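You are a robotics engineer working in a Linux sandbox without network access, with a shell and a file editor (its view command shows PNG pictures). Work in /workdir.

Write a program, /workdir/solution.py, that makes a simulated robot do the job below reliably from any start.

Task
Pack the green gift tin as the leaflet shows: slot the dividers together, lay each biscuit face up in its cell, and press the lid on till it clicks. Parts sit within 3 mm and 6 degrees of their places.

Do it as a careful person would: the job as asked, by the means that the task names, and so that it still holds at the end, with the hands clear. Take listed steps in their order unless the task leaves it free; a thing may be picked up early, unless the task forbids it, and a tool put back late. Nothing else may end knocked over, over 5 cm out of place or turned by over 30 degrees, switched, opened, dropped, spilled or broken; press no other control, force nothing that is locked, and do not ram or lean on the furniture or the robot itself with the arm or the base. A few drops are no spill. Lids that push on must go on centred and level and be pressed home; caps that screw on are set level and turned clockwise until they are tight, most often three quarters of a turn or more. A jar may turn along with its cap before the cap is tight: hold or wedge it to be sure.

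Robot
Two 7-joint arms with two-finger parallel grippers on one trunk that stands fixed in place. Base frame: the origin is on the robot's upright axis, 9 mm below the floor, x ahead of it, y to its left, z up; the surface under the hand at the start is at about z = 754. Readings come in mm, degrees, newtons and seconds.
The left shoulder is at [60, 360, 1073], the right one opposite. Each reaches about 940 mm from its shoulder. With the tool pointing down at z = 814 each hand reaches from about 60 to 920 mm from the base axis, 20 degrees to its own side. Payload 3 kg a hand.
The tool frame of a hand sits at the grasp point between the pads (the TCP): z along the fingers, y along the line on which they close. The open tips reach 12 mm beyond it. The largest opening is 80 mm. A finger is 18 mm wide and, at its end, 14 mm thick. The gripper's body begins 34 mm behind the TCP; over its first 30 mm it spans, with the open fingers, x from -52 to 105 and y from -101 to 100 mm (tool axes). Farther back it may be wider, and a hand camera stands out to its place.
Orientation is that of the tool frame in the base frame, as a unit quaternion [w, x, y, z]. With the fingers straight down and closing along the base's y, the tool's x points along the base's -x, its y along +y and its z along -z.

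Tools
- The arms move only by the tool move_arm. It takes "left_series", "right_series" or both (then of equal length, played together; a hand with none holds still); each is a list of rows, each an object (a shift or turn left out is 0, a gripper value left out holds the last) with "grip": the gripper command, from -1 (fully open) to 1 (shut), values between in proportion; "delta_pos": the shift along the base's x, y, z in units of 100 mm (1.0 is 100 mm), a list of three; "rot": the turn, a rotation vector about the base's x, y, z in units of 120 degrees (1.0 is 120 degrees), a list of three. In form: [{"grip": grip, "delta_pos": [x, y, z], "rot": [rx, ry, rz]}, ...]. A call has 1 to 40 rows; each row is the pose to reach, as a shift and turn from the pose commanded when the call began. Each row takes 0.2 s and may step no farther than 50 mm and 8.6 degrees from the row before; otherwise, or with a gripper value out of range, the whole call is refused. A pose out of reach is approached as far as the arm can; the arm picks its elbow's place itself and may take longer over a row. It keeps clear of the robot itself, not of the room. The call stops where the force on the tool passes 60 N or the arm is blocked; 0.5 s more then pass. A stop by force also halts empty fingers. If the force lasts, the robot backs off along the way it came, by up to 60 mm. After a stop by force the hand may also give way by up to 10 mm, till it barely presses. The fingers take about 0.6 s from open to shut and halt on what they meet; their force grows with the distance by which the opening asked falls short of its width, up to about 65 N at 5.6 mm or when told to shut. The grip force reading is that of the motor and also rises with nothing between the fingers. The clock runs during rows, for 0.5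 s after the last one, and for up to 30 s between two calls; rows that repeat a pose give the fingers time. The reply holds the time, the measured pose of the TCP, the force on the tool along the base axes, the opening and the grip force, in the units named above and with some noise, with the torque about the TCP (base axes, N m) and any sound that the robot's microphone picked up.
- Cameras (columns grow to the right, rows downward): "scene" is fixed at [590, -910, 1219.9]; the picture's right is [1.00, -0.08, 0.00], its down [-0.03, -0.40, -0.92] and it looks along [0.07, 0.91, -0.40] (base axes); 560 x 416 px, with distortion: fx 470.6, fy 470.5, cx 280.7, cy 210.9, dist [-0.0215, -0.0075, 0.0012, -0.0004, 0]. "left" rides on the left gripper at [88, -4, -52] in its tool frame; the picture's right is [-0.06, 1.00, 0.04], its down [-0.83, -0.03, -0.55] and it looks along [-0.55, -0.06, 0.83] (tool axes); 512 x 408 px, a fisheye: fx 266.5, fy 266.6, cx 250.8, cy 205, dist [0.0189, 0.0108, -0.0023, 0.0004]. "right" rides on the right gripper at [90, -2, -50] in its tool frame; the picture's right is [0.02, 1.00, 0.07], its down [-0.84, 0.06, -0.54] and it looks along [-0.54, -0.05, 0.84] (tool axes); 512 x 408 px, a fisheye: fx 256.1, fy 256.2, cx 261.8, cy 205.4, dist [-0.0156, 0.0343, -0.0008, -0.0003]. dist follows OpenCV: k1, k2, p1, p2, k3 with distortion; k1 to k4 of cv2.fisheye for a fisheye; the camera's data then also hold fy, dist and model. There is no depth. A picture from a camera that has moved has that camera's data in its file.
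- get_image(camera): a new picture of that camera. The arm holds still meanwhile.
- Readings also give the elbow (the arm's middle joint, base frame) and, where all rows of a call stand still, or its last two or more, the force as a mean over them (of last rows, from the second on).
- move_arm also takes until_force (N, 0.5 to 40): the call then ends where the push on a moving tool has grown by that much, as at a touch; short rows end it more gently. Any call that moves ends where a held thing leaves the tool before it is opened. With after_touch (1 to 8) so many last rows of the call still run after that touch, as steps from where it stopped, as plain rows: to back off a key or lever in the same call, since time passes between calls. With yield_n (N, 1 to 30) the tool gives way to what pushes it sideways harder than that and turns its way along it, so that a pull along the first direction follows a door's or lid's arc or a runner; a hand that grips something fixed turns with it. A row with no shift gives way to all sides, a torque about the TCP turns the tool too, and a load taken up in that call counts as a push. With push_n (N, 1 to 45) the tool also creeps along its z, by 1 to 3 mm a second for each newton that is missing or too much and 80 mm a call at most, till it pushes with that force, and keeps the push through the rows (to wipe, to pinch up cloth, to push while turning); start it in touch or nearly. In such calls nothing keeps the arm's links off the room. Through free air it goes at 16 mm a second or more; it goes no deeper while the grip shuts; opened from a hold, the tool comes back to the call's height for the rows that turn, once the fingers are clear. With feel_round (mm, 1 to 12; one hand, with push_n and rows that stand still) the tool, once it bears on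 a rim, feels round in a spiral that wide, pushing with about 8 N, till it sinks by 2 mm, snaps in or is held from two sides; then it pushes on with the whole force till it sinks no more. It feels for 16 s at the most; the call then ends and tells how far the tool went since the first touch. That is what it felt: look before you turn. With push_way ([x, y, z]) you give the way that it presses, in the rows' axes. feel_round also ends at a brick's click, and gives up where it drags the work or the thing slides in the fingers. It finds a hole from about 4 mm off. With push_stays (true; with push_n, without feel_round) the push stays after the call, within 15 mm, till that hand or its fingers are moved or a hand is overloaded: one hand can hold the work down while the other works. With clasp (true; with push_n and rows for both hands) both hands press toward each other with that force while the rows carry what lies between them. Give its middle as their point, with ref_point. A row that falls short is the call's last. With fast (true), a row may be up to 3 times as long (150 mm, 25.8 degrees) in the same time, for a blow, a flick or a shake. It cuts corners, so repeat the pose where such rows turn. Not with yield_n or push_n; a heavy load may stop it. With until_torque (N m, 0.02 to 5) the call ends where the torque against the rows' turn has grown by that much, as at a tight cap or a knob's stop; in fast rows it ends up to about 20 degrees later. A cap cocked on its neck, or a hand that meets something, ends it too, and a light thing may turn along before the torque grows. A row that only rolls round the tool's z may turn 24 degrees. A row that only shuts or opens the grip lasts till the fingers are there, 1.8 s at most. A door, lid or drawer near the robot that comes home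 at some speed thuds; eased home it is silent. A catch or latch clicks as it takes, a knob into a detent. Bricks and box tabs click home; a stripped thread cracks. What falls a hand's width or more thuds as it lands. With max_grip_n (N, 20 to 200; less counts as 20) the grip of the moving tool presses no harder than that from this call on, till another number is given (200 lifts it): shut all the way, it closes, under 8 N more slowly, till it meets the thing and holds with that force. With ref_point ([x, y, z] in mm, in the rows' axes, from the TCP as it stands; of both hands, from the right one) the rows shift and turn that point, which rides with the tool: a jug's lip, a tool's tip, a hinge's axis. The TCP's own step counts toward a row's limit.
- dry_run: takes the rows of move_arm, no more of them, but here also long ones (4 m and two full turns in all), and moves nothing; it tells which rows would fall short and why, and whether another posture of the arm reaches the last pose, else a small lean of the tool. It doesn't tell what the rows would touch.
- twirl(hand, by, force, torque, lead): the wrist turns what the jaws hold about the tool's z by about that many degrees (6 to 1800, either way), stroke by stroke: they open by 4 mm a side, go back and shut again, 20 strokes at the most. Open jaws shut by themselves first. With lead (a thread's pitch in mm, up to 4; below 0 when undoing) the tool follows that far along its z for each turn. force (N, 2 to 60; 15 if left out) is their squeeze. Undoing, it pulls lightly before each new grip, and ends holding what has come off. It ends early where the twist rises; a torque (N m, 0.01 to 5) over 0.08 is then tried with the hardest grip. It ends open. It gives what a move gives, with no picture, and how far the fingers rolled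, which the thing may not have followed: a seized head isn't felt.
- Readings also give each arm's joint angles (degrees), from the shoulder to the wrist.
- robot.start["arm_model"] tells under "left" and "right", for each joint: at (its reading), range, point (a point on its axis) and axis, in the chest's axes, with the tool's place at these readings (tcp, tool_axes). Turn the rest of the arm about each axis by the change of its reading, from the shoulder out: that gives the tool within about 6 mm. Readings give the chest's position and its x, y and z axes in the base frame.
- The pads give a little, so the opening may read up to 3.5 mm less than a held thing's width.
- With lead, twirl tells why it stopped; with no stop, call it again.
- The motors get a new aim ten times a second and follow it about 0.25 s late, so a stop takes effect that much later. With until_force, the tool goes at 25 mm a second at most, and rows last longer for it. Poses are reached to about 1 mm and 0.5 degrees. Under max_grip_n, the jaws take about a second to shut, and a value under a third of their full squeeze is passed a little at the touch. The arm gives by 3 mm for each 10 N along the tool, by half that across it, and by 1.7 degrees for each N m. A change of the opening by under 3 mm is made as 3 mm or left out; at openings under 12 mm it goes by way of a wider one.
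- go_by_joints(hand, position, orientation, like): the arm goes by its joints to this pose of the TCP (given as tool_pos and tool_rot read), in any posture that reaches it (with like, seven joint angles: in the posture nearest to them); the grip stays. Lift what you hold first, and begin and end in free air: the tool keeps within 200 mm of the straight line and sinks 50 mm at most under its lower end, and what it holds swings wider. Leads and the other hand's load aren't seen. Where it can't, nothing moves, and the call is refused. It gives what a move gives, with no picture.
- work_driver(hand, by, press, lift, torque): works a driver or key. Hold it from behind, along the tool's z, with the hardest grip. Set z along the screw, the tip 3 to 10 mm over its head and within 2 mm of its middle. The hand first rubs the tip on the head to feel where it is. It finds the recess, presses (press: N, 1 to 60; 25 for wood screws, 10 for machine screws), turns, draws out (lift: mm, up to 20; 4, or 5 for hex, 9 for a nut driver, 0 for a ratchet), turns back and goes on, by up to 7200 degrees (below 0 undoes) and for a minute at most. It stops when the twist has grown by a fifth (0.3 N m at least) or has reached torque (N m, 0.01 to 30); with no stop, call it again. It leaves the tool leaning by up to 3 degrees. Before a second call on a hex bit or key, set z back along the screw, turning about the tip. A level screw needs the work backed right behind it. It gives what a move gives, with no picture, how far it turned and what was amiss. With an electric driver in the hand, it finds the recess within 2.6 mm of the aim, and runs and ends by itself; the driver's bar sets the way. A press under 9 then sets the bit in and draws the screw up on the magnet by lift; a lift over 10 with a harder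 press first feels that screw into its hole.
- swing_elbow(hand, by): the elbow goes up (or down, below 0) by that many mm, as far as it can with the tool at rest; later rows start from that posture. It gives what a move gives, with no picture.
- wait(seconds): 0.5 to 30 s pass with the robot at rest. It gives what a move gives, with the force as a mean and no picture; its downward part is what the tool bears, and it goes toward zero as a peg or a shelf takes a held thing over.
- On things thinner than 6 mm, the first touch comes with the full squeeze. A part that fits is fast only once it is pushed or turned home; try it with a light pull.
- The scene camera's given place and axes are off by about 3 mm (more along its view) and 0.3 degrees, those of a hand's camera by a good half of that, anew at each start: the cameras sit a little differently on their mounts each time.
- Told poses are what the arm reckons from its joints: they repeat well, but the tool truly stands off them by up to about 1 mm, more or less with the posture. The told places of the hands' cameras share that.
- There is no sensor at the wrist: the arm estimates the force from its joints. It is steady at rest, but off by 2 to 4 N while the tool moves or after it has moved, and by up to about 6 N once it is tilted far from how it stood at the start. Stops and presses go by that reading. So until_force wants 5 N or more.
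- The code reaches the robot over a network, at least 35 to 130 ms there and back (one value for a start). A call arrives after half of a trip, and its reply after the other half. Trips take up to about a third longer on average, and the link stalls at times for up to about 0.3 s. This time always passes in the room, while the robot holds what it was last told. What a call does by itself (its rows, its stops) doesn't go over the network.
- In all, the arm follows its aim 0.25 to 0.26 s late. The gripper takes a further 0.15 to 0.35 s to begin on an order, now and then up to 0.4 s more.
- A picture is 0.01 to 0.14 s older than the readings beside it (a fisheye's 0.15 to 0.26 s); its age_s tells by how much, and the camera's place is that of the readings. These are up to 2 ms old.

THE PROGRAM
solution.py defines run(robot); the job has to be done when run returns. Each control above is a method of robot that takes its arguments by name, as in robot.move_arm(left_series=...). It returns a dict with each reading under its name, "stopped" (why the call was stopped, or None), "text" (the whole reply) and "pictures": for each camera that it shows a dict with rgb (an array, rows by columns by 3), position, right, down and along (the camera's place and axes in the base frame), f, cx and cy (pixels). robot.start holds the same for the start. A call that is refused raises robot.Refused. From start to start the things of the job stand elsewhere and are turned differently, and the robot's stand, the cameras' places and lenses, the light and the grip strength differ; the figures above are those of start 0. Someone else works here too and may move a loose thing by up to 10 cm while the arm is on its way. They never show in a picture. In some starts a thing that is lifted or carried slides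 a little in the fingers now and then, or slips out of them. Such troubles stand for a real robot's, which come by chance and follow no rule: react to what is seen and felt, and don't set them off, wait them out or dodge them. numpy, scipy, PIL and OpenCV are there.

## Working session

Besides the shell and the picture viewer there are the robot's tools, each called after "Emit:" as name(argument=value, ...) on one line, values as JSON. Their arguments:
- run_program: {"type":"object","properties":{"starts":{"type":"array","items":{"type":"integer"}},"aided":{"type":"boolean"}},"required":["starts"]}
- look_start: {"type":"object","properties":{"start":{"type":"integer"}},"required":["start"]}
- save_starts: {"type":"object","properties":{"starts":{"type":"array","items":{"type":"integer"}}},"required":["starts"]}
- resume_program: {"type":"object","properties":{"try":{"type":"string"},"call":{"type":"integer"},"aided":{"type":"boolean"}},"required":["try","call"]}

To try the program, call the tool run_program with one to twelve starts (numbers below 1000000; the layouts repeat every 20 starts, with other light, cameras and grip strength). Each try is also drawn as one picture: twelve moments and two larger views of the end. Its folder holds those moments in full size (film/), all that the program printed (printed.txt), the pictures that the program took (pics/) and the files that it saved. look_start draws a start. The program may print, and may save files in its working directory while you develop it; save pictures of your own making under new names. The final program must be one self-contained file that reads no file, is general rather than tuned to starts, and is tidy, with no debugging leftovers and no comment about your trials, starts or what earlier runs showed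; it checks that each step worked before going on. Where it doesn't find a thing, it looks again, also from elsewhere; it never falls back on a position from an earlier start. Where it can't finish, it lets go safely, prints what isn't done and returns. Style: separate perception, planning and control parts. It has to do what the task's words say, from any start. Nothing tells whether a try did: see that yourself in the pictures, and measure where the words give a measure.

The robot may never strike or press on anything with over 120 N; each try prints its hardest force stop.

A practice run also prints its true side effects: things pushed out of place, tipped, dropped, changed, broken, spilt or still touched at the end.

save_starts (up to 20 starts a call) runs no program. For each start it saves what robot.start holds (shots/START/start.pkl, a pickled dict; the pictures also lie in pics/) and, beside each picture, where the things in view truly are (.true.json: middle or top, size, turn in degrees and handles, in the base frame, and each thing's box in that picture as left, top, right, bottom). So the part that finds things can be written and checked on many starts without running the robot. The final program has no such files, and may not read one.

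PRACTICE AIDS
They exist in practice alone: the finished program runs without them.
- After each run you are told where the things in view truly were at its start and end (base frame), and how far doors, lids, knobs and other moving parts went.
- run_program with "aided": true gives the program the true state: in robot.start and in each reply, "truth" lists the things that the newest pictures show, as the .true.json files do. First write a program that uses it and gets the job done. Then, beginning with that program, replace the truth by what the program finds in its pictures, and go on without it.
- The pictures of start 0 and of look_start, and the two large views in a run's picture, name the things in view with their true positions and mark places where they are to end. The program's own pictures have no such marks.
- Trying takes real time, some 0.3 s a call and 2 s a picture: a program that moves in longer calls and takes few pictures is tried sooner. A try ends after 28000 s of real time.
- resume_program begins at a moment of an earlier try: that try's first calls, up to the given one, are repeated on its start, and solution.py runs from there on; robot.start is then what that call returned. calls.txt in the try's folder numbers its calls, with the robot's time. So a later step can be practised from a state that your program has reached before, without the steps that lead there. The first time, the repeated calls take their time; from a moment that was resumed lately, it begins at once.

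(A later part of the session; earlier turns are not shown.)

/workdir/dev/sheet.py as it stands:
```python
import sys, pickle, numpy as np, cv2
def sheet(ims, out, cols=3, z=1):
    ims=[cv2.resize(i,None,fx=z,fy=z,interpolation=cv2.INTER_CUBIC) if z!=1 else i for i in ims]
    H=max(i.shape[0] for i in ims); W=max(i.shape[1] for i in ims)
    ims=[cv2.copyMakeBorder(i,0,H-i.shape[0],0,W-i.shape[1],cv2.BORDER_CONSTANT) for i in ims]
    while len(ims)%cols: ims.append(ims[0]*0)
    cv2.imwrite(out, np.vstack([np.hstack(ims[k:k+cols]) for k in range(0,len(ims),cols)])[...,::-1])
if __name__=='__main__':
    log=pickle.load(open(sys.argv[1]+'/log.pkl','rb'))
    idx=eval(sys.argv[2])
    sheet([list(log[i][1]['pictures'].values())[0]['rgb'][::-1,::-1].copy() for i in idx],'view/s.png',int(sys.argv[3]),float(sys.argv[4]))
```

View /workdir/view/p.png

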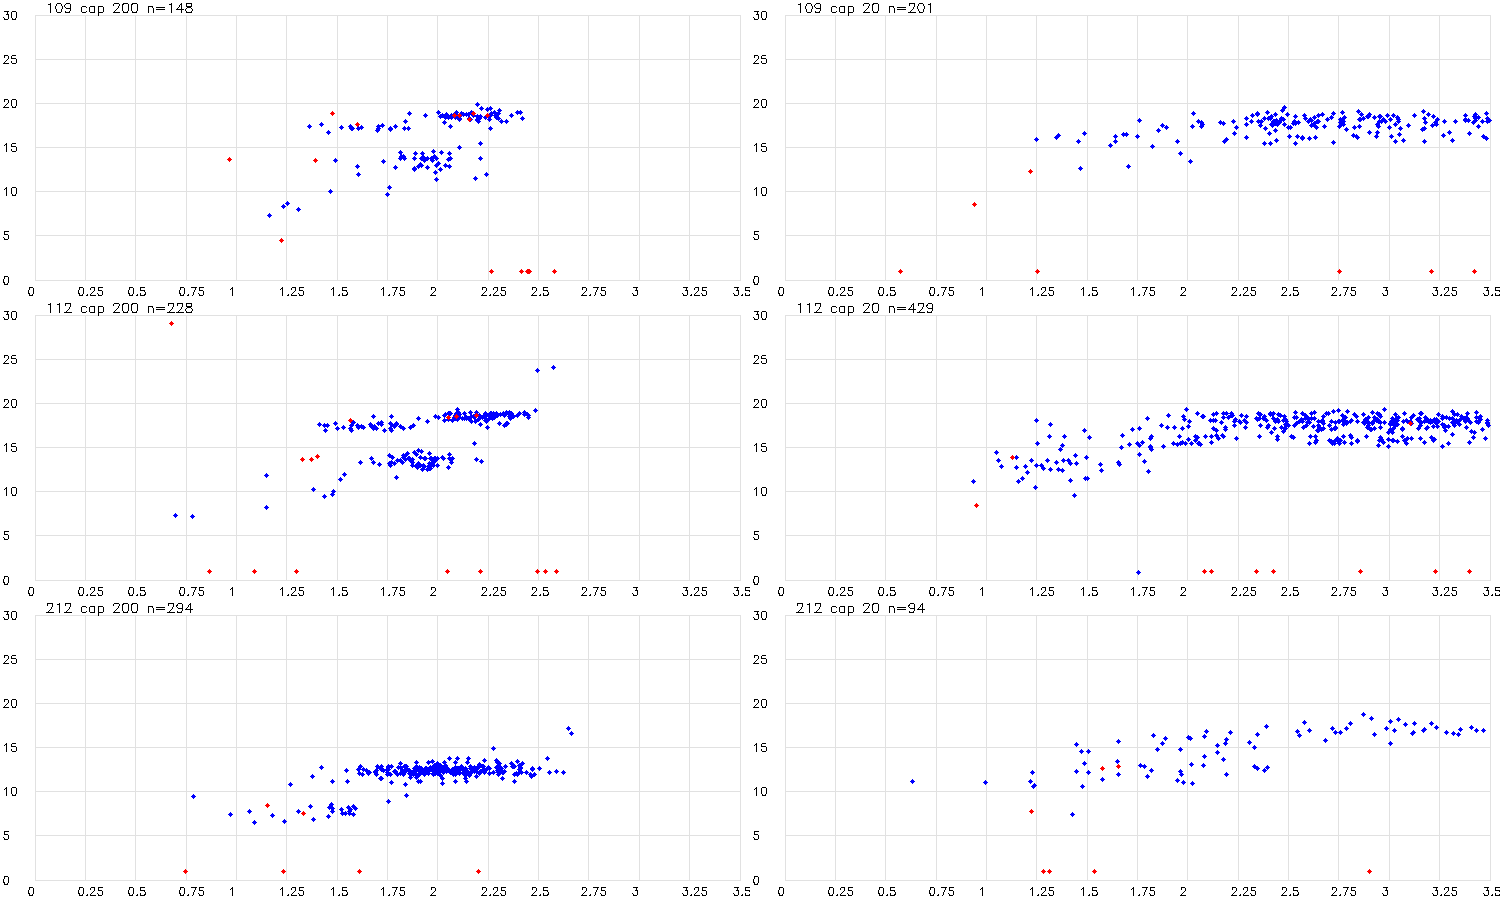

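```bash
cd /workdir && cat src/b_view.py src/b_w_things.py
```

```text
# ---------------------------------------------------------------------------------------------
# Perception
# ---------------------------------------------------------------------------------------------

# Tones are mixes of the logarithms of red, green and blue. A step in a tone does not depend on
# the camera's gain or colour cast.
BRIGHT = np.array([1.0, 1.0, 1.0]) / 3
RED = np.array([1.0, 0.0, 0.0])
BLUE = np.array([0.0, 0.0, 1.0])
WARM = np.array([0.6, 0.4, -1.0])
COCOA = np.array([-0.3, -0.9, 0.9])
GREEN = np.array([-0.8, 1.0, -0.2])


def camera_pose(picture):
    left, _, right = np.linalg.svd(np.array([picture["right"], picture["down"], picture["along"]], float).T)
    return Pose(np.array(picture["position"], float), left @ right)


class View:
    """A picture of a hand's camera, with its geometry and the gripper that stands in its way."""

    def __init__(self, picture, mount, opening, mount_error=(0.0, 0.0, 0.0)):
        self.hand, self.opening = camera_pose(picture) * mount.inverse(), opening
        self.camera = self.hand * mount.moved(mount_error)
        self.focal = np.array([picture["f"], picture["fy"]])
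        self.middle = np.array([picture["cx"], picture["cy"]]) - 0.5
        self.distortion = [*picture["dist"][::-1], 1.0]
        self.image = cv2.GaussianBlur(np.asarray(picture["rgb"], np.float32), (0, 0), 0.6) + 15.0

    def project(self, points):
        local = (points - self.camera.p) @ self.camera.R
        radius = length(local[..., :2]) + 1e-9
        angle = np.arctan2(radius, local[..., 2])
        gain = angle * np.polyval(self.distortion, angle ** 2) / radius
        return local[..., :2] * gain[..., None] * self.focal + self.middle

    def pixels_per_mm(self, points):
        return self.focal[0] / length(points - self.camera.p)

    def frames(self, points):
        pixels = self.project(points)
        inside = np.all((pixels > 3) & (pixels < np.array(self.image.shape[1::-1]) - 4), -1)
        return inside & (length(pixels - self.middle) < 0.53 * self.image.shape[1])

    def sees(self, points):
        """Which points are in the picture and not behind the gripper."""
        eye = (self.camera.p - self.hand.p) @ self.hand.R
        rays = (points - self.camera.p) @ self.hand.R
        _, y, z = np.moveaxis(eye + rays * eye[0] / np.maximum(-rays[..., :1], 1e-6), -1, 0)
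        aside = np.abs(y) - self.opening / 2
        finger = (z < 23.0) & (aside > np.maximum(-7.0, -z - 24.0)) & (aside < 22.0 + np.maximum(0.0, 4.0 - z))
        return self.frames(points) & ~finger & (z > -24.0)

    def slide(self, pose, z):
        """The pose slid along its line of sight to height z, and the factor by which its distance grew."""
        share = (z - self.camera.p[2]) / (pose.p[2] - self.camera.p[2])
        return Pose(self.camera.p + share * (pose.p - self.camera.p), pose.R), share

    def aim_at(self, z):
        """The point at height z in the middle of what the gripper leaves of the picture."""
        return self.slide(self.camera.moved(self.hand.R @ CLEAR_SIGHT), z)[0].p

    def at(self, pixels):
        rows = pixels.reshape(-1, *pixels.shape[-2:]).astype(np.float32)
        colours = cv2.remap(self.image, rows, None, cv2.INTER_LINEAR, borderMode=cv2.BORDER_REPLICATE)
        return colours.reshape(*pixels.shape[:-1], 3)

    def colours(self, points):
        return np.log(self.at(self.project(points)))


@dataclass
class Outline:
    """Points on the edges of a thing. Seen along its tangent, the tone is higher on an edge's left."""
    points: np.ndarray
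    tangents: np.ndarray
    tones: np.ndarray

    @classmethod
    def of_lines(cls, lines, tone, spacing):
        points, tangents = [], []
        for start, end in np.array(lines, float):
            count = max(3, int(length(end - start) / spacing))
            points += list(np.linspace(start, end, count))
            tangents += [(end - start) / length(end - start)] * count
        return cls(np.array(points), np.array(tangents), np.tile(tone, (len(points), 1)))

    @classmethod
    def of_square(cls, half, z, tone, corner=8.0):
        side = np.array([[half, corner - half, z], [half, half - corner, z]])
        return cls.of_lines([side @ about_z(angle).T for angle in (0, 90, 180, 270)], tone, 4.0)

    @classmethod
    def of_loop(cls, points, tone):
        tangents = np.roll(points, -1, 0) - np.roll(points, 1, 0)
        return cls(points, tangents / length(tangents)[:, None], np.tile(tone, (len(points), 1)))

    def __add__(self, other):
        return Outline(np.vstack([self.points, other.points]), np.vstack([self.tangents, other.tangents]),
                       np.vstack([self.tones, other.tones]))


@dataclass
class Fit:
    pose: Pose
    scale: float
    seen: np.ndarray
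    matched: np.ndarray

    @property
    def support(self):
        """The share of the outline in view that lies on edges of the pictures."""
        return self.matched.sum() / max(self.seen.sum(), 0.25 * len(self.seen))


def find_edges(view, points, tangents, tones, search):
    """For each point, the pixel of the best edge up to search mm to either side, its normal and its strength."""
    pixels = view.project(points)
    along = view.project(points + tangents) - pixels
    normals = along[:, ::-1] * [1, -1] / length(along)[:, None]
    span = np.maximum(2.5, search * view.pixels_per_mm(points))[:, None]
    offsets = np.arange(-np.ceil(span.max()) - 3, np.ceil(span.max()) + 3.1, 0.5)
    across = offsets[:, None] * normals[:, None]
    colours = sum(view.at((pixels + k * normals[:, ::-1] * [1, -1])[:, None] + across) for k in (-1, 0, 1)) / 3
    profiles = np.einsum("nkc,nc->nk", colours, tones / colours.mean(1))
    slope = 2 * ndimage.gaussian_filter1d(profiles, 1.2, axis=1, order=1)
    peaks = (slope >= np.roll(slope, 1, 1)) & (slope > np.roll(slope, -1, 1)) & (np.abs(offsets) <= span)
    merit = np.where(peaks, slope * (1 - 0.5 * (offsets / span) ** 2), 0.0)
    rows, best = np.arange(len(points)), np.clip(merit.argmax(1), 1, len(offsets) - 2)
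    before, peak, after = slope[rows, best - 1], slope[rows, best], slope[rows, best + 1]
    offset = offsets[best] + 0.25 * np.clip((after - before) / np.maximum(2 * peak - before - after, 1e-6), -1, 1)
    return pixels + offset[:, None] * normals, normals, merit[rows, best]


def fit_outline(views, outline, pose, scale, spread, search, visible=View.sees):
    """Move an outline onto the edges in the views.

    spread tells how far it may be off in its own x, y and z, in its turns about them and in percent
    of its scale; 0 holds a value fixed.
    """
    spread = np.array(spread, float)
    free = spread > 0

    def placed(values):
        change = np.zeros(7)
        change[free] = values * spread[free]
        return pose * Pose(change[:3], turn(change[3:6])), scale * (1 + change[6] / 100)

    def misses(values):
        frame, size = placed(values)
        points = frame.apply(size * outline.points)
        return np.array([np.sum((view.project(points) - pixels) * normals, 1)
                         for view, (pixels, normals, _) in zip(views, edges)])

    values = np.zeros(free.sum())
    for share in (1.0, 0.6, 0.3, 0.1, 0.0):
        frame, size = placed(values)
        points, tangents = frame.apply(size * outline.points), outline.tangents @ frame.R.T
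        edges = [find_edges(view, points, tangents, outline.tones, share * search) for view in views]
        seen = np.array([visible(view, points) for view in views])
        found = seen & np.array([strength > 0.03 for _, _, strength in edges])
        values = least_squares(lambda v: np.append(misses(v)[found], v), values,
                               loss="soft_l1" if share > 0.5 else "cauchy", f_scale=0.7).x
    allowed = [np.maximum(1.2, 0.5 * view.pixels_per_mm(points)) for view in views]
    return Fit(*placed(values), seen.sum(0), (found & (np.abs(misses(values)) < allowed)).sum(0))


def find_mount_error(view):
    """How far a hand's camera sits from its told place, by how it sees the finger pads; None if unclear."""
    x, y = PAD_FRONT, view.opening / 2 + PAD_THICKNESS
    pad = np.array([[[x, y, PAD_END - 1], [x, y, PAD_START + 3]], [[x - 3, y, PAD_START], [2 - x, y, PAD_START]],
                    [[x, y - 6, PAD_END], [x, y - 2, PAD_END]]])
    fit = fit_outline([view], Outline.of_lines([*pad, *(pad[:, ::-1] * [1, -1, 1])], BRIGHT, 1.0),
                      view.hand, 1.0, [3, 3, 3, 0, 0, 0, 0], 7.0, View.frames)
    return (view.hand.p - fit.pose.p) @ view.hand.R if fit.support > 0.85 else None


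def level_grid(middle, half, step, yaw=0.0):
    """A level square of points round middle, whose first index runs along yaw."""
    offsets = np.arange(-half, half + step / 2, step)
    return middle + offsets[:, None, None] * heading(yaw) + offsets[:, None] * heading(yaw + 90.0)


def peaks_of(score, least, apart):
    return zip(*np.nonzero((score > least) & (score == ndimage.maximum_filter(score, apart))))


def distinct(candidates, apart):
    """The poses of (score, pose) pairs, the best first, without those near a better one."""
    kept = []
    for _, pose in sorted(candidates, key=lambda pair: -pair[0]):
        if all(flat_distance(pose.p, other.p) > apart for other in kept):
            kept.append(pose)
    return kept


def best_fit(fits, least):
    return max((fit for fit in fits if fit and fit.support > least), key=lambda fit: fit.support, default=None)


def spot_squares(view, z, tones, halves, step=3.0):
    """Rough poses of level squares at height z, into which one of the tones rises."""
    candidates = []
    for yaw in np.arange(0.0, 90.0, 3.0):
        grid = level_grid(view.aim_at(z), 390.0, step, yaw)
        image, seen = view.colours(grid) @ np.transpose(tones), view.sees(grid)
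        sides = []
        for axis in (0, 1):
            slope = ndimage.gaussian_filter(image, (1, 1, 0), order=(1 - axis, axis, 0))
            for sign in (1, -1):
                evidence = np.tanh((sign * slope).max(-1).clip(0) ** 2 / 0.04 ** 2) * seen
                side = ndimage.uniform_filter1d(evidence, int(1.8 * min(halves) / step) | 1, 1 - axis)
                sides.append((side, sign, axis))
        for half in np.unique(np.round(halves / step)).astype(int):
            around = np.array([np.roll(side, sign * half, axis) for side, sign, axis in sides])
            score = (around.mean(0) + around.min(0)) / 2
            candidates += [(score[at], Pose(grid[at], about_z(yaw))) for at in peaks_of(score, 0.25, 15)]
    return distinct(candidates, 12.0)[:6]


# The tin. Its frame is at the middle of its rim.

TIN_RIM = Outline.of_square(TIN_HALF, -1.4, np.array([0.8, -0.4, 0.6]))


def spot_tin(view, z, scales):
    """The open tin, taking its rim to be at height z; or None."""
    squares = [pose for pose in spot_squares(view, z, [BLUE - RED, BLUE / 2], TIN_HALF * np.array(scales))
               if np.median(view.colours(level_grid(pose.p, 60.0, 5.0)) @ GREEN) < 0.25]
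    return best_fit([fit_outline([view], TIN_RIM, pose, scale, [4, 4, 0, 0, 0, 2, 2], 6.0)
                     for pose in squares for scale in scales], 0.6)


def measure_tin(views, rough):
    """The tin's pose and scale from several views, given how it appears in the first; or None."""
    guesses = [views[0].slide(rough.pose, rough.pose.p[2] + rise) for rise in np.arange(-21.0, 22.0, 7.0)]
    return best_fit([fit_outline(views, TIN_RIM, pose, share * rough.scale, [5, 5, 8, 0, 0, 3, 4], 6.0)
                     for pose, share in guesses], 0.7)


def track_tin(view, pose, scale):
    """The tin, if it stands within a few mm of pose and two sides that meet are seen; or None."""
    fit = fit_outline([view], TIN_RIM, pose, scale, [3, 3, 1, 0, 0, 2, 0], 5.0)
    sides = fit.matched.reshape(2, 2, -1).sum((0, 2))
    return fit if fit.support > 0.55 and sides.min() > 12 else None


# The lid. Its frame is at the middle of its top, under the knob.

LID_BORDER = Outline.of_square(LID_LINE + 1.3, 0.0, RED)
LID_INNER_BORDER = Outline.of_square(LID_LINE - 1.3, 0.0, -RED)


def fit_lid(views, pose, scale, search):
    """The lid near pose, by the gold line round its top; or None."""
    fit = fit_outline(views, LID_BORDER, pose, scale, [8, 8, 10, 4, 4, 4, 0], search)
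    fit = fit_outline(views, LID_BORDER + LID_INNER_BORDER, fit.pose, scale, [3, 3, 3, 3, 3, 3, 0], 1.5)
    return best_fit([fit], 0.55)


def spot_lid(view, z, scale):
    squares = spot_squares(view, z, [GREEN / 3], LID_HALF * scale * np.array([0.97, 1.0, 1.03, 1.06]))
    return best_fit([fit_lid([view], pose, scale, 12.0) for pose in squares], 0.6)


# The dividers. A card's frame is at the middle of its top edge, with x along it.

CARD_SIDE = np.array([[[5 - CARD_HALF, -CARD_THICKNESS / 2, 0.0], [CARD_HALF - 5, -CARD_THICKNESS / 2, 0.0]]])
CARD_ENDS = np.array([[[CARD_HALF, -0.6, -4.5], [CARD_HALF, 0.6, -4.5]],
                      [[-CARD_HALF, 0.6, -4.5], [-CARD_HALF, -0.6, -4.5]]])
CARD_TONE = np.array([1.1, 0.2, -1.0])


def spot_cards(view, z, scale, step=2.0):
    """Rough poses of upright cards whose tops are at height z, the clearest first."""
    candidates, run = [], int(2 * CARD_HALF * scale / step) | 1
    for yaw in np.arange(0.0, 90.0, 2.0):
        grid = level_grid(view.aim_at(z), 330.0, step, yaw)
        image, seen = ndimage.gaussian_filter(view.colours(grid) @ WARM, 0.7), view.sees(grid)
        for axis in (0, 1):
            ridge = image - np.maximum(np.roll(image, 6, 1 - axis), np.roll(image, -6, 1 - axis))
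            stripe = ndimage.uniform_filter1d(np.tanh(ridge.clip(0) / 0.15) * seen, run, axis, mode="constant")
            beyond = [np.roll(ndimage.uniform_filter1d(image, 5, axis), k * (run // 2 + 3), axis) for k in (1, -1)]
            ends = ndimage.uniform_filter1d(image, run, axis) - np.maximum(*beyond)
            score = stripe * np.tanh(ends / 0.25)
            candidates += [(score[at], Pose(grid[at], about_z(yaw + 90.0 * axis))) for at in peaks_of(score, 0.2, 9)]
    flanks = np.array([[x, y, 0.0] for x in range(-80, 81, 10) for y in (-12.0, 12.0)])
    return [pose for pose in distinct(candidates, 22.0)
            if np.mean(view.colours(pose.apply(flanks)) @ GREEN > 0.3) < 0.25]


def fit_card(view, pose, scale, spread, search):
    """The card near pose, by its ends and those edges of its top that stand out in this view; or None."""
    aside = (view.camera.p - pose.p) @ pose.R[:, 1]
    sides = [CARD_SIDE * [sign, sign, 1] for sign in (1, -1) if sign * aside > -20.0]
    outline = Outline.of_lines(np.vstack([CARD_ENDS, *sides]), CARD_TONE, 4.0)
    return best_fit([fit_outline([view], outline, pose, scale, spread, search)], 0.6)


def fit_whole_card(view, pose, scale):
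    """The card near pose, seen from its side with both its ends; or None."""
    fits = [fit_card(view, pose.along([x, 0.0, 0.0]), scale, [5, 5, 0, 0, 0, 2, 3], 11.0) for x in (0.0, -14.0, 14.0)]
    return best_fit([fit for fit in fits if fit and fit.matched[:6].sum() > 4 and 0.99 < fit.scale / scale < 1.03], 0.7)


def measure_card(top, side, seat, scale):
    """The pose of the card that stands in or over a seat, from a view along it and one across it; or None."""
    lined_up = fit_card(top, seat, scale, [0, 3, 0, 0, 0, 2, 0], 6.0)
    if not lined_up:
        return None
    rests = [(0.0, 0.0), (9.0, 5.5), (9.0, -5.5), (18.0, 11.0), (18.0, -11.0), (16.0, 0.0), (33.0, 0.0)]
    guesses = (lined_up.pose * Pose(rise * scale * UP, turn([0.0, pitch, 0.0])) for rise, pitch in rests)
    fit = next(filter(None, (fit_card(side, guess, scale, [2, 0, 5, 0, 3, 0, 1], 5.0) for guess in guesses)), None)
    return fit and fit.pose


def has_slots_up(view, pose, scale):
    """Whether the top edge of a card has gaps where slots would open into it."""
    along = CELL_PITCH / 2 * np.array([[-1.0], [1.0]]) + np.arange(-14.0, 14.1, 0.5)
    tone = view.colours(pose.apply(scale * along[..., None] * [1, 0, 0] - 0.5 * UP)) @ CARD_TONE
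    tone = ndimage.uniform_filter1d(tone, 5, 1)
    return np.mean(np.median(tone, 1) - tone[:, 22:-22].min(1)) > 0.2


# The biscuits. A biscuit's frame is at the middle of its face, with the motif upright along y.

ICINGS = {"chocolate": (21.3, COCOA), "apricot": (21.9, BLUE), "raspberry": (21.9, BLUE)}
SPOKES = np.arange(3.0, 360.0, 6.0)


@dataclass
class Biscuit:
    kind: str
    pose: Pose

    @property
    def lie(self):
        """Its pose, taken as level unless it clearly leans."""
        return self.pose if self.pose.lean > 6.0 else self.pose.levelled()


def motif_points(kind):
    """The edge of the window in a biscuit's face, anticlockwise."""
    if kind == "chocolate":
        return 8.7 * heading(SPOKES)
    if kind == "apricot":
        off_point = np.radians(np.abs(wrap(SPOKES - 90.0, 72.0)))
        return (6.9 / np.cos(off_point - np.radians(57.0)))[:, None] * heading(SPOKES)
    radii = np.interp(np.abs(wrap(SPOKES - 90.0)), [0, 12, 25, 42, 60, 75, 90, 110, 135, 160, 180],
                      [6.0, 8.6, 10.8, 12.2, 12.0, 10.9, 9.2, 7.6, 7.1, 8.0, 10.0])
    return radii[:, None] * heading(SPOKES)


def icing_outline(kind):
    radius, tone = ICINGS[kind]
    angles = np.arange(0.0, 360.0, 3.75)
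    return Outline.of_loop((radius + 0.4 * heading(SCALLOPS * angles)[:, :1]) * heading(angles), tone)


def window_outline(kind):
    return Outline.of_loop(motif_points(kind), -ICINGS[kind][1])


def ring_colours(view, pose, radii):
    return view.colours(pose.apply(np.multiply.outer(radii, heading(SPOKES))))


def likely_kinds(view, pose, scale):
    """What the biscuit whose face is about at pose may be, by the colour of its window; the likeliest first."""
    window, icing = (ring_colours(view, pose, scale * np.arange(inner, inner + 5.0)) for inner in (1.0, 14.0))
    red, green, blue = np.median(window, (0, 1)) - np.median(icing, (0, 1))
    if red - green < 0.2 and green > -0.27:
        return ["chocolate", "apricot"]
    return ["apricot", "raspberry"] if green - blue > -0.23 * blue else ["raspberry", "apricot"]


def turned_upright(view, pose, kind, scale):
    """The biscuit at pose, turned to its motif and to the scallops of its edge."""
    radius, tone = ICINGS[kind]
    edge = ring_colours(view, pose, scale * (radius - 0.6)) @ tone
    spin = bearing(edge @ heading(SCALLOPS * SPOKES)) / SCALLOPS
    if kind != "chocolate":
        face = ring_colours(view, pose, scale * np.arange(1.0, 16.0)) @ tone
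        face = np.median(face[-2:]) - face
        window = np.clip(2 * face / max(np.median(face[:5]), 0.2), 0, 1).sum(0)
        harmonics = np.fft.rfft(window) * np.conj(np.fft.rfft(length(motif_points(kind))))
        harmonics[:2] = 0.0
        uprights = np.argmax(np.fft.irfft(harmonics, 360)) + np.arange(0.0, 360.0, SYMMETRY[kind])
        spin = min(uprights, key=lambda upright: abs(wrap(upright - spin, 360.0 / SCALLOPS)))
    return Biscuit(kind, pose.spun(spin))


def fit_face(views, biscuit, scale, spread, search):
    """The biscuit, moved onto the edges of its icing and its window; None if they aren't there."""
    window = window_outline(biscuit.kind)
    fit = fit_outline(views, window + icing_outline(biscuit.kind), biscuit.pose, scale, spread, search)
    inner = slice(len(window.points))
    clear = fit.support > 0.65 and fit.matched[inner].sum() > 0.45 * fit.seen[inner].sum()
    return Biscuit(biscuit.kind, fit.pose) if clear else None


def find_biscuit(views, pose, scale, search):
    """Whichever biscuit lies face up within search mm of pose, or None. Several views also give its height."""
    free = 3.0 * (len(views) > 1)
    for kind in likely_kinds(views[-1], pose, scale):
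        face = fit_outline(views, icing_outline(kind), pose, scale, [search, search, free, 0, 0, 0, 0], search).pose
        biscuit = fit_face(views, turned_upright(views[-1], face, kind, scale), scale, [1, 1, *[free] * 3, 2, 2], 1.5)
        if biscuit:
            return biscuit
    return None


def spot_faces(view, middle, scale, half, step=1.5):
    """Rough places of rings of icing at the height of middle, the clearest first."""
    grid = level_grid(middle, half + 30.0, step)
    image = ndimage.gaussian_filter(view.colours(grid), (1.2, 1.2, 0))

    def ring(radius):
        shifts = np.round(radius * scale / step * heading(np.arange(0.0, 360.0, 30.0))).astype(int)
        return np.array([np.roll(image, shift[:2], (0, 1)) for shift in shifts])

    icing = ring(16.0)
    colour = icing.mean(0)
    score = (np.minimum(length(image - colour), 1.5 * np.sort(length(ring(28.0) - colour), 0)[2:8].mean(0))
             - 1.5 * length(icing - colour).mean(0)) * view.sees(grid) * (flat_distance(grid, middle) < half)
    return distinct([(score[at], Pose(grid[at], np.eye(3))) for at in peaks_of(score, 0.15, 9)], 25.0)


def biscuit_at(view, pose, scale, within):
    """The biscuit whose face is level with pose and within that many mm of it, or None."""
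    middles = level_grid(pose.p, within, 1.5, pose.yaw).reshape(-1, 1, 1, 3)
    rings = scale * np.multiply.outer([2.5, 5.0, 14.5, 18.5], heading(np.arange(0.0, 360.0, 30.0)))
    warmth = view.colours((middles + rings).reshape(len(middles), -1, 3)).reshape(-1, 2, 24, 3) @ WARM
    middle = middles[np.argmax(warmth.mean(2) @ [1, -1] - warmth[:, 1].std(1))].ravel()
    return find_biscuit([view], Pose(middle, pose.R), scale, 3.0)


def spot_biscuits(views, table, scale):
    """The biscuits on the table, the tray or the tin. Two views tell them from those that the leaflet shows."""
    found, heights = [], table + scale * np.arange(12.0, 62.0, 2.0)
    for view in views:
        for place in spot_faces(view, view.aim_at(table + (TRAY_FLOOR + BISCUIT_HEIGHT) * scale), scale, 330.0)[:25]:
            poses = [view.slide(place, z)[0] for z in heights]
            patches = np.array([level_grid(pose.p, 16.0, 2.0) for pose in poses])
            pose = poses[np.std(views[0].colours(patches) - views[1].colours(patches), (1, 2)).sum(1).argmin()]
            new = all(flat_distance(pose.p, biscuit.pose.p) > 15.0 for biscuit in found)
            if new and all(each.sees(pose.p) for each in views):
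                found += filter(None, [find_biscuit(views, pose, scale, 3.0)])
    return found


def spot_tray_rim(view, biscuits, table, scale):
    """Points of the tray's dark rim where it runs near biscuits."""
    middles = np.array([at_height(biscuit.pose.p, table + TRAY_RIM * scale) for biscuit in biscuits])
    rings = np.multiply.outer(np.arange(30.0, 50.0, 5.0), heading(np.arange(0.0, 360.0, 10.0)))
    points = (middles[:, None, None] + rings).reshape(-1, 3)
    shade = view.colours(points) @ BRIGHT
    bare = view.sees(points) & (flat_distance(points[:, None], middles).min(1) > 29.0)
    return points[bare & (shade < np.median(shade) - 0.55)]
```

```bash
cd /workdir && cat dev/data.py dev/c.py
```

```text
import pickle,glob,sys,os,numpy as np,cv2
sys.path.insert(0,'/workdir/dev')
from sheet import sheet
np.set_printoptions(precision=2,suppress=True,linewidth=200)
for f in sorted(glob.glob('/workdir/src/[a-d]_*.py')): exec(compile(open(f).read(),f,'exec'))
class Shot: pass
def shots(run):
    log=pickle.load(open(f'/workdir/runs/{run}/rec.pkl','rb')); out=[]
    for i,(n,kw,r,tag) in enumerate(log):
        if 'left_tool_pos' in r: last=r
        for cam,p in (r.get('pictures') or {}).items():
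            if cam=='scene': continue
            s=Shot(); s.i=i; s.cam=cam; s.pic=p; s.stack=tag; s.tag=tag.split(':')[-1] if i else 'start'; s.truth=r.get('truth'); s.hand=None; s.opening=80; s.run=run
            if cam!='scene':
                w,x,y,z=last[cam+'_tool_rot']; s.hand=Pose(np.array(last[cam+'_tool_pos'],float),Rotation.from_quat([x,y,z,w]).as_matrix()); s.opening=last[cam+'_grip_width']
            out.append(s)
    for cam in ('left','right'):
        ss=[s for s in out if s.cam==cam]; mount=ss[0].hand.inverse()*camera_pose(ss[0].pic)
        E=[find_mount_error(View(s.pic,mount,opening=s.opening)) for s in ss[:5] if s.opening>75]; E=[e for e in E if e is not None]
        for s in ss: s.mount=mount; s.err=np.median(E,0); s.errs=E
    return out
def V(s): return View(s.pic,s.mount,s.opening,s.err)
def tin_truth(s):
    t=sel(s.truth,'green gift')
    if not t: return None,None
    t=t[0]; sc=t['size'][0]/194; z=(t['centre'][2]+20*sc+t['foot_top_z'][0]+40*sc+t['foot_top_z'][1])/3
    return Pose(at_height(t['centre'],z),about_z(t['yaw'])),sc
RUNS=[os.path.basename(os.path.dirname(f)) for f in sorted(glob.glob('/workdir/runs/01[23]_*/rec.pkl'))]
def sel(T,n): return [t for t in T if n in t['name']]
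def draw(s,v,P,ok=None,z=3,pad=25,gamma=.7,crop=True):
    uv=v.project(P); H,W=v.image.shape[:2]
    ins=(uv>0).all(1)&(uv<[W,H]).all(1)
    lo=np.clip(uv[ins].min(0)-pad,0,None).astype(int) if crop and ins.any() else np.array([0,0]); hi=(uv[ins].max(0)+pad).astype(int) if crop and ins.any() else [W,H]
    im=cv2.resize((255*(s.pic['rgb'][lo[1]:hi[1],lo[0]:hi[0]]/255.)**gamma).astype(np.uint8),None,fx=z,fy=z,interpolation=cv2.INTER_CUBIC)
    for k,u in enumerate(uv):
        if ins[k]: cv2.circle(im,tuple(int(round(c)) for c in (u-lo+.5)*z-.5),1,(0,255,255) if ok is None or ok[k] else (255,0,0),-1)
    return im if s.cam=='scene' else im[::-1,::-1].copy()
import pickle,sys,numpy as np
log=pickle.load(open(f'/workdir/runs/{sys.argv[1]}/rec.pkl','rb'))
for i in eval(sys.argv[2]):
    n,kw,r,tag=log[i]
    if n!='move_arm': print(i,n,tag); continue
    side='left' if 'left_series' in kw else 'right'; rows=kw[side+'_series']; g=rows[-1].get('grip')
    p=np.array(r[side+'_tool_pos']); T=[t for t in r.get('truth') or [] if 'bisc' in t['name']]
    t=min(T,key=lambda t:np.linalg.norm(t['centre']-p)) if T else None
    print(i,tag[6:40],len(rows),'ask',g and round(40*(1-g),2),p,r[side+'_wrist_force'],r[side+'_grip_width'],r[side+'_grasp_force'],r.get('heard'),t and (np.round(t['centre']-p,1),t['size']),r['time_s'])
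```

```bash
cd /workdir && wc -l src/*.py && cat src/a_head.py src/b_view.py
```

```text
  147 src/a_head.py
  168 src/b_view.py
  294 src/b_w_things.py
   73 src/c_reach.py
   94 src/d_plan.py
  121 src/e_arm.py
  405 src/f_job.py
 1302 total
"""Pack the gift tin: slot the dividers in, lay the biscuits in their cells, press the lid on.

Lengths are in mm and angles in degrees, in the robot's base frame. The sizes of the parts are
those of a set of scale 1; the scale of the set on the table is measured from its tin.
"""
from contextlib import suppress
from dataclasses import dataclass
from functools import partial

import cv2
import numpy as np
from scipy import ndimage
from scipy.optimize import least_squares
from scipy.spatial.transform import Rotation

# The set.
TIN_HALF, TIN_HEIGHT, TIN_FLOOR, TIN_WALL = 95.3, 40.0, 3.8, 3.0
CELL_PITCH = 64.0
CARD_HALF, CARD_HEIGHT, CARD_THICKNESS, RACK_TOP = 93.0, 32.0, 2.5, 37.2
BISCUIT_RADIUS, BISCUIT_HEIGHT, SCALLOPS = 22.7, 15.3, 12
TRAY_FLOOR, TRAY_RIM = 4.0, 12.0
LID_HALF, LID_LINE, LID_SKIRT, LID_SEAT, KNOB_HEIGHT, KNOB_RADIUS = 100.5, 88.7, 12.0, 2.0, 24.0, 11.4
LID_FORCE, CLICK = 52.0, "snap"
TOLERANCE, TURN_TOLERANCE = 3.0, 6.0

# The leaflet: the biscuit for each cell, by the cell's steps from the middle of the tin.
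CELLS = {(1, 1): "chocolate", (1, -1): "chocolate", (-1, 1): "chocolate", (-1, -1): "chocolate",
         (1, 0): "apricot", (0, 1): "apricot", (0, -1): "apricot", (-1, 0): "apricot", (0, 0): "raspberry"}
SYMMETRY = {"chocolate": 360.0 / SCALLOPS, "apricot": 72.0, "raspberry": 360.0}

# The gripper, in its tool frame.
TIP, FINGER_HALF_WIDTH, FINGER_THICKNESS, WIDE_OPEN = 12.5, 9.0, 14.0, 80.0
PAD_FRONT, PAD_THICKNESS, PAD_START, PAD_END = 8.7, 9.7, -4.2, 10.0
GRIPPER_BODY = ([[x, y, -34.0] for x in (-28.0, 28.0) for y in (-101.0, -50.0, 50.0, 101.0)]
                + [[x, y, -42.0] for x in (-52.0, 60.0, 100.0) for y in (-25.0, 25.0)])
WEAKEST_GRIP, FULL_GRIP, PINCH = 20, 200, 2.4
CLEAR_SLANT = 19.0
CLEAR_SIGHT = np.array([-np.sin(np.radians(CLEAR_SLANT)), 0.0, np.cos(np.radians(CLEAR_SLANT))])

ROUGH_TABLE_HEIGHT = 748.0
UP = np.array([0.0, 0.0, 1.0])
FINGERS_DOWN = np.diag([-1.0, 1.0, -1.0])


class Trouble(Exception):
    """A step can't be finished."""


def require(result, complaint):
    if not result:
        raise Trouble(complaint)
    return result


# ---------------------------------------------------------------------------------------------
# Geometry
# ---------------------------------------------------------------------------------------------

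def wrap(angle, period=360.0, around=0.0):
    return (angle - around + period / 2) % period - period / 2 + around


def turn(rotvec):
    return Rotation.from_rotvec(rotvec, degrees=True).as_matrix()


def rotvec_of(matrix):
    return Rotation.from_matrix(matrix).as_rotvec(degrees=True)


def about_z(angle):
    return turn(np.multiply.outer(angle, UP))


def heading(angle):
    angle = np.radians(angle)
    return np.stack([np.cos(angle), np.sin(angle), np.zeros_like(angle)], -1)


def bearing(vector):
    return np.degrees(np.arctan2(vector[..., 1], vector[..., 0]))


def length(vector):
    return np.linalg.norm(vector, axis=-1)


def flat_distance(a, b):
    return length((np.asarray(a) - b)[..., :2])


def at_height(point, z):
    return np.array([point[0], point[1], z], float)


@dataclass
class Pose:
    """A frame, or a stack of frames: origin p, axes in the columns of R."""
    p: np.ndarray
    R: np.ndarray

    def __mul__(self, other):
        return Pose(self.p + other.p @ self.R.T, self.R @ other.R)

    def __getitem__(self, index):
        return Pose(self.p[index], self.R[index])

    def inverse(self):
        return Pose(-self.R.T @ self.p, self.R.T)

    def apply(self, points):
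        return np.asarray(points, float) @ np.swapaxes(self.R, -1, -2) + self.p[..., None, :]

    def moved(self, shift):
        return Pose(self.p + shift, self.R)

    def raised(self, height):
        return self.moved(height * UP)

    def along(self, shift):
        return self.moved(self.R @ shift)

    def spun(self, angle):
        return Pose(self.p, self.R @ about_z(angle))

    def levelled(self):
        return Pose(self.p, about_z(self.yaw))

    @property
    def yaw(self):
        return bearing(self.R[..., :, 1]) - 90.0

    @property
    def lean(self):
        return np.degrees(np.arccos(np.minimum(1.0, np.abs(self.R[..., 2, 2]))))


def outside_square(points, pose, half):
    """How far points lie outside a level square round pose; below 0 within it."""
    return np.abs(((points - pose.p) @ pose.R)[..., :2]).max(-1) - half


def hand_pose(tips, yaw, tilt=0.0):
    """The hand with its fingertips at a point. Its camera faces yaw; tilt above 0 lowers the camera."""
    R = about_z(yaw) @ turn(np.multiply.outer(tilt, [0.0, -1.0, 0.0])) @ FINGERS_DOWN
    return Pose(np.asarray(tips, float) - TIP * R[..., :, 2], R)



# ---------------------------------------------------------------------------------------------
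# Perception
# ---------------------------------------------------------------------------------------------

# Tones are mixes of the logarithms of red, green and blue. A step in a tone does not depend on
# the camera's gain or colour cast.
BRIGHT = np.array([1.0, 1.0, 1.0]) / 3
RED = np.array([1.0, 0.0, 0.0])
BLUE = np.array([0.0, 0.0, 1.0])
WARM = np.array([0.6, 0.4, -1.0])
COCOA = np.array([-0.3, -0.9, 0.9])
GREEN = np.array([-0.8, 1.0, -0.2])


def camera_pose(picture):
    left, _, right = np.linalg.svd(np.array([picture["right"], picture["down"], picture["along"]], float).T)
    return Pose(np.array(picture["position"], float), left @ right)


class View:
    """A picture of a hand's camera, with its geometry and the gripper that stands in its way."""

    def __init__(self, picture, mount, opening, mount_error=(0.0, 0.0, 0.0)):
        self.hand, self.opening = camera_pose(picture) * mount.inverse(), opening
        self.camera = self.hand * mount.moved(mount_error)
        self.focal = np.array([picture["f"], picture["fy"]])
        self.middle = np.array([picture["cx"], picture["cy"]]) - 0.5
        self.distortion = [*picture["dist"][::-1], 1.0]
        self.image = cv2.GaussianBlur(np.asarray(picture["rgb"], np.float32), (0, 0), 0.6) + 15.0

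    def project(self, points):
        local = (points - self.camera.p) @ self.camera.R
        radius = length(local[..., :2]) + 1e-9
        angle = np.arctan2(radius, local[..., 2])
        gain = angle * np.polyval(self.distortion, angle ** 2) / radius
        return local[..., :2] * gain[..., None] * self.focal + self.middle

    def pixels_per_mm(self, points):
        return self.focal[0] / length(points - self.camera.p)

    def frames(self, points):
        pixels = self.project(points)
        inside = np.all((pixels > 3) & (pixels < np.array(self.image.shape[1::-1]) - 4), -1)
        return inside & (length(pixels - self.middle) < 0.53 * self.image.shape[1])

    def sees(self, points):
        """Which points are in the picture and not behind the gripper."""
        eye = (self.camera.p - self.hand.p) @ self.hand.R
        rays = (points - self.camera.p) @ self.hand.R
        _, y, z = np.moveaxis(eye + rays * eye[0] / np.maximum(-rays[..., :1], 1e-6), -1, 0)
        aside = np.abs(y) - self.opening / 2
        finger = (z < 23.0) & (aside > np.maximum(-7.0, -z - 24.0)) & (aside < 22.0 + np.maximum(0.0, 4.0 - z))
        return self.frames(points) & ~finger & (z > -24.0)

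    def slide(self, pose, z):
        """The pose slid along its line of sight to height z, and the factor by which its distance grew."""
        share = (z - self.camera.p[2]) / (pose.p[2] - self.camera.p[2])
        return Pose(self.camera.p + share * (pose.p - self.camera.p), pose.R), share

    def aim_at(self, z):
        """The point at height z in the middle of what the gripper leaves of the picture."""
        return self.slide(self.camera.moved(self.hand.R @ CLEAR_SIGHT), z)[0].p

    def at(self, pixels):
        rows = pixels.reshape(-1, *pixels.shape[-2:]).astype(np.float32)
        colours = cv2.remap(self.image, rows, None, cv2.INTER_LINEAR, borderMode=cv2.BORDER_REPLICATE)
        return colours.reshape(*pixels.shape[:-1], 3)

    def colours(self, points):
        return np.log(self.at(self.project(points)))


@dataclass
class Outline:
    """Points on the edges of a thing. Seen along its tangent, the tone is higher on an edge's left."""
    points: np.ndarray
    tangents: np.ndarray
    tones: np.ndarray

    @classmethod
    def of_lines(cls, lines, tone, spacing):
        points, tangents = [], []
        for start, end in np.array(lines, float):
            count = max(3, int(length(end - start) / spacing))
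            points += list(np.linspace(start, end, count))
            tangents += [(end - start) / length(end - start)] * count
        return cls(np.array(points), np.array(tangents), np.tile(tone, (len(points), 1)))

    @classmethod
    def of_square(cls, half, z, tone, corner=8.0):
        side = np.array([[half, corner - half, z], [half, half - corner, z]])
        return cls.of_lines([side @ about_z(angle).T for angle in (0, 90, 180, 270)], tone, 4.0)

    @classmethod
    def of_loop(cls, points, tone):
        tangents = np.roll(points, -1, 0) - np.roll(points, 1, 0)
        return cls(points, tangents / length(tangents)[:, None], np.tile(tone, (len(points), 1)))

    def __add__(self, other):
        return Outline(np.vstack([self.points, other.points]), np.vstack([self.tangents, other.tangents]),
                       np.vstack([self.tones, other.tones]))


@dataclass
class Fit:
    pose: Pose
    scale: float
    seen: np.ndarray
    matched: np.ndarray

    @property
    def support(self):
        """The share of the outline in view that lies on edges of the pictures."""
        return self.matched.sum() / max(self.seen.sum(), 0.25 * len(self.seen))


def find_edges(view, points, tangents, tones, search):
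    """For each point, the pixel of the best edge up to search mm to either side, its normal and its strength."""
    pixels = view.project(points)
    along = view.project(points + tangents) - pixels
    normals = along[:, ::-1] * [1, -1] / length(along)[:, None]
    span = np.maximum(2.5, search * view.pixels_per_mm(points))[:, None]
    offsets = np.arange(-np.ceil(span.max()) - 3, np.ceil(span.max()) + 3.1, 0.5)
    across = offsets[:, None] * normals[:, None]
    colours = sum(view.at((pixels + k * normals[:, ::-1] * [1, -1])[:, None] + across) for k in (-1, 0, 1)) / 3
    profiles = np.einsum("nkc,nc->nk", colours, tones / colours.mean(1))
    slope = 2 * ndimage.gaussian_filter1d(profiles, 1.2, axis=1, order=1)
    peaks = (slope >= np.roll(slope, 1, 1)) & (slope > np.roll(slope, -1, 1)) & (np.abs(offsets) <= span)
    merit = np.where(peaks, slope * (1 - 0.5 * (offsets / span) ** 2), 0.0)
    rows, best = np.arange(len(points)), np.clip(merit.argmax(1), 1, len(offsets) - 2)
    before, peak, after = slope[rows, best - 1], slope[rows, best], slope[rows, best + 1]
    offset = offsets[best] + 0.25 * np.clip((after - before) / np.maximum(2 * peak - before - after, 1e-6), -1, 1)
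    return pixels + offset[:, None] * normals, normals, merit[rows, best]


def fit_outline(views, outline, pose, scale, spread, search, visible=View.sees):
    """Move an outline onto the edges in the views.

    spread tells how far it may be off in its own x, y and z, in its turns about them and in percent
    of its scale; 0 holds a value fixed.
    """
    spread = np.array(spread, float)
    free = spread > 0

    def placed(values):
        change = np.zeros(7)
        change[free] = values * spread[free]
        return pose * Pose(change[:3], turn(change[3:6])), scale * (1 + change[6] / 100)

    def misses(values):
        frame, size = placed(values)
        points = frame.apply(size * outline.points)
        return np.array([np.sum((view.project(points) - pixels) * normals, 1)
                         for view, (pixels, normals, _) in zip(views, edges)])

    values = np.zeros(free.sum())
    for share in (1.0, 0.6, 0.3, 0.1, 0.0):
        frame, size = placed(values)
        points, tangents = frame.apply(size * outline.points), outline.tangents @ frame.R.T
        edges = [find_edges(view, points, tangents, outline.tones, share * search) for view in views]
        seen = np.array([visible(view, points) for view in views])
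        found = seen & np.array([strength > 0.03 for _, _, strength in edges])
        values = least_squares(lambda v: np.append(misses(v)[found], v), values,
                               loss="soft_l1" if share > 0.5 else "cauchy", f_scale=0.7).x
    allowed = [np.maximum(1.2, 0.5 * view.pixels_per_mm(points)) for view in views]
    return Fit(*placed(values), seen.sum(0), (found & (np.abs(misses(values)) < allowed)).sum(0))
```

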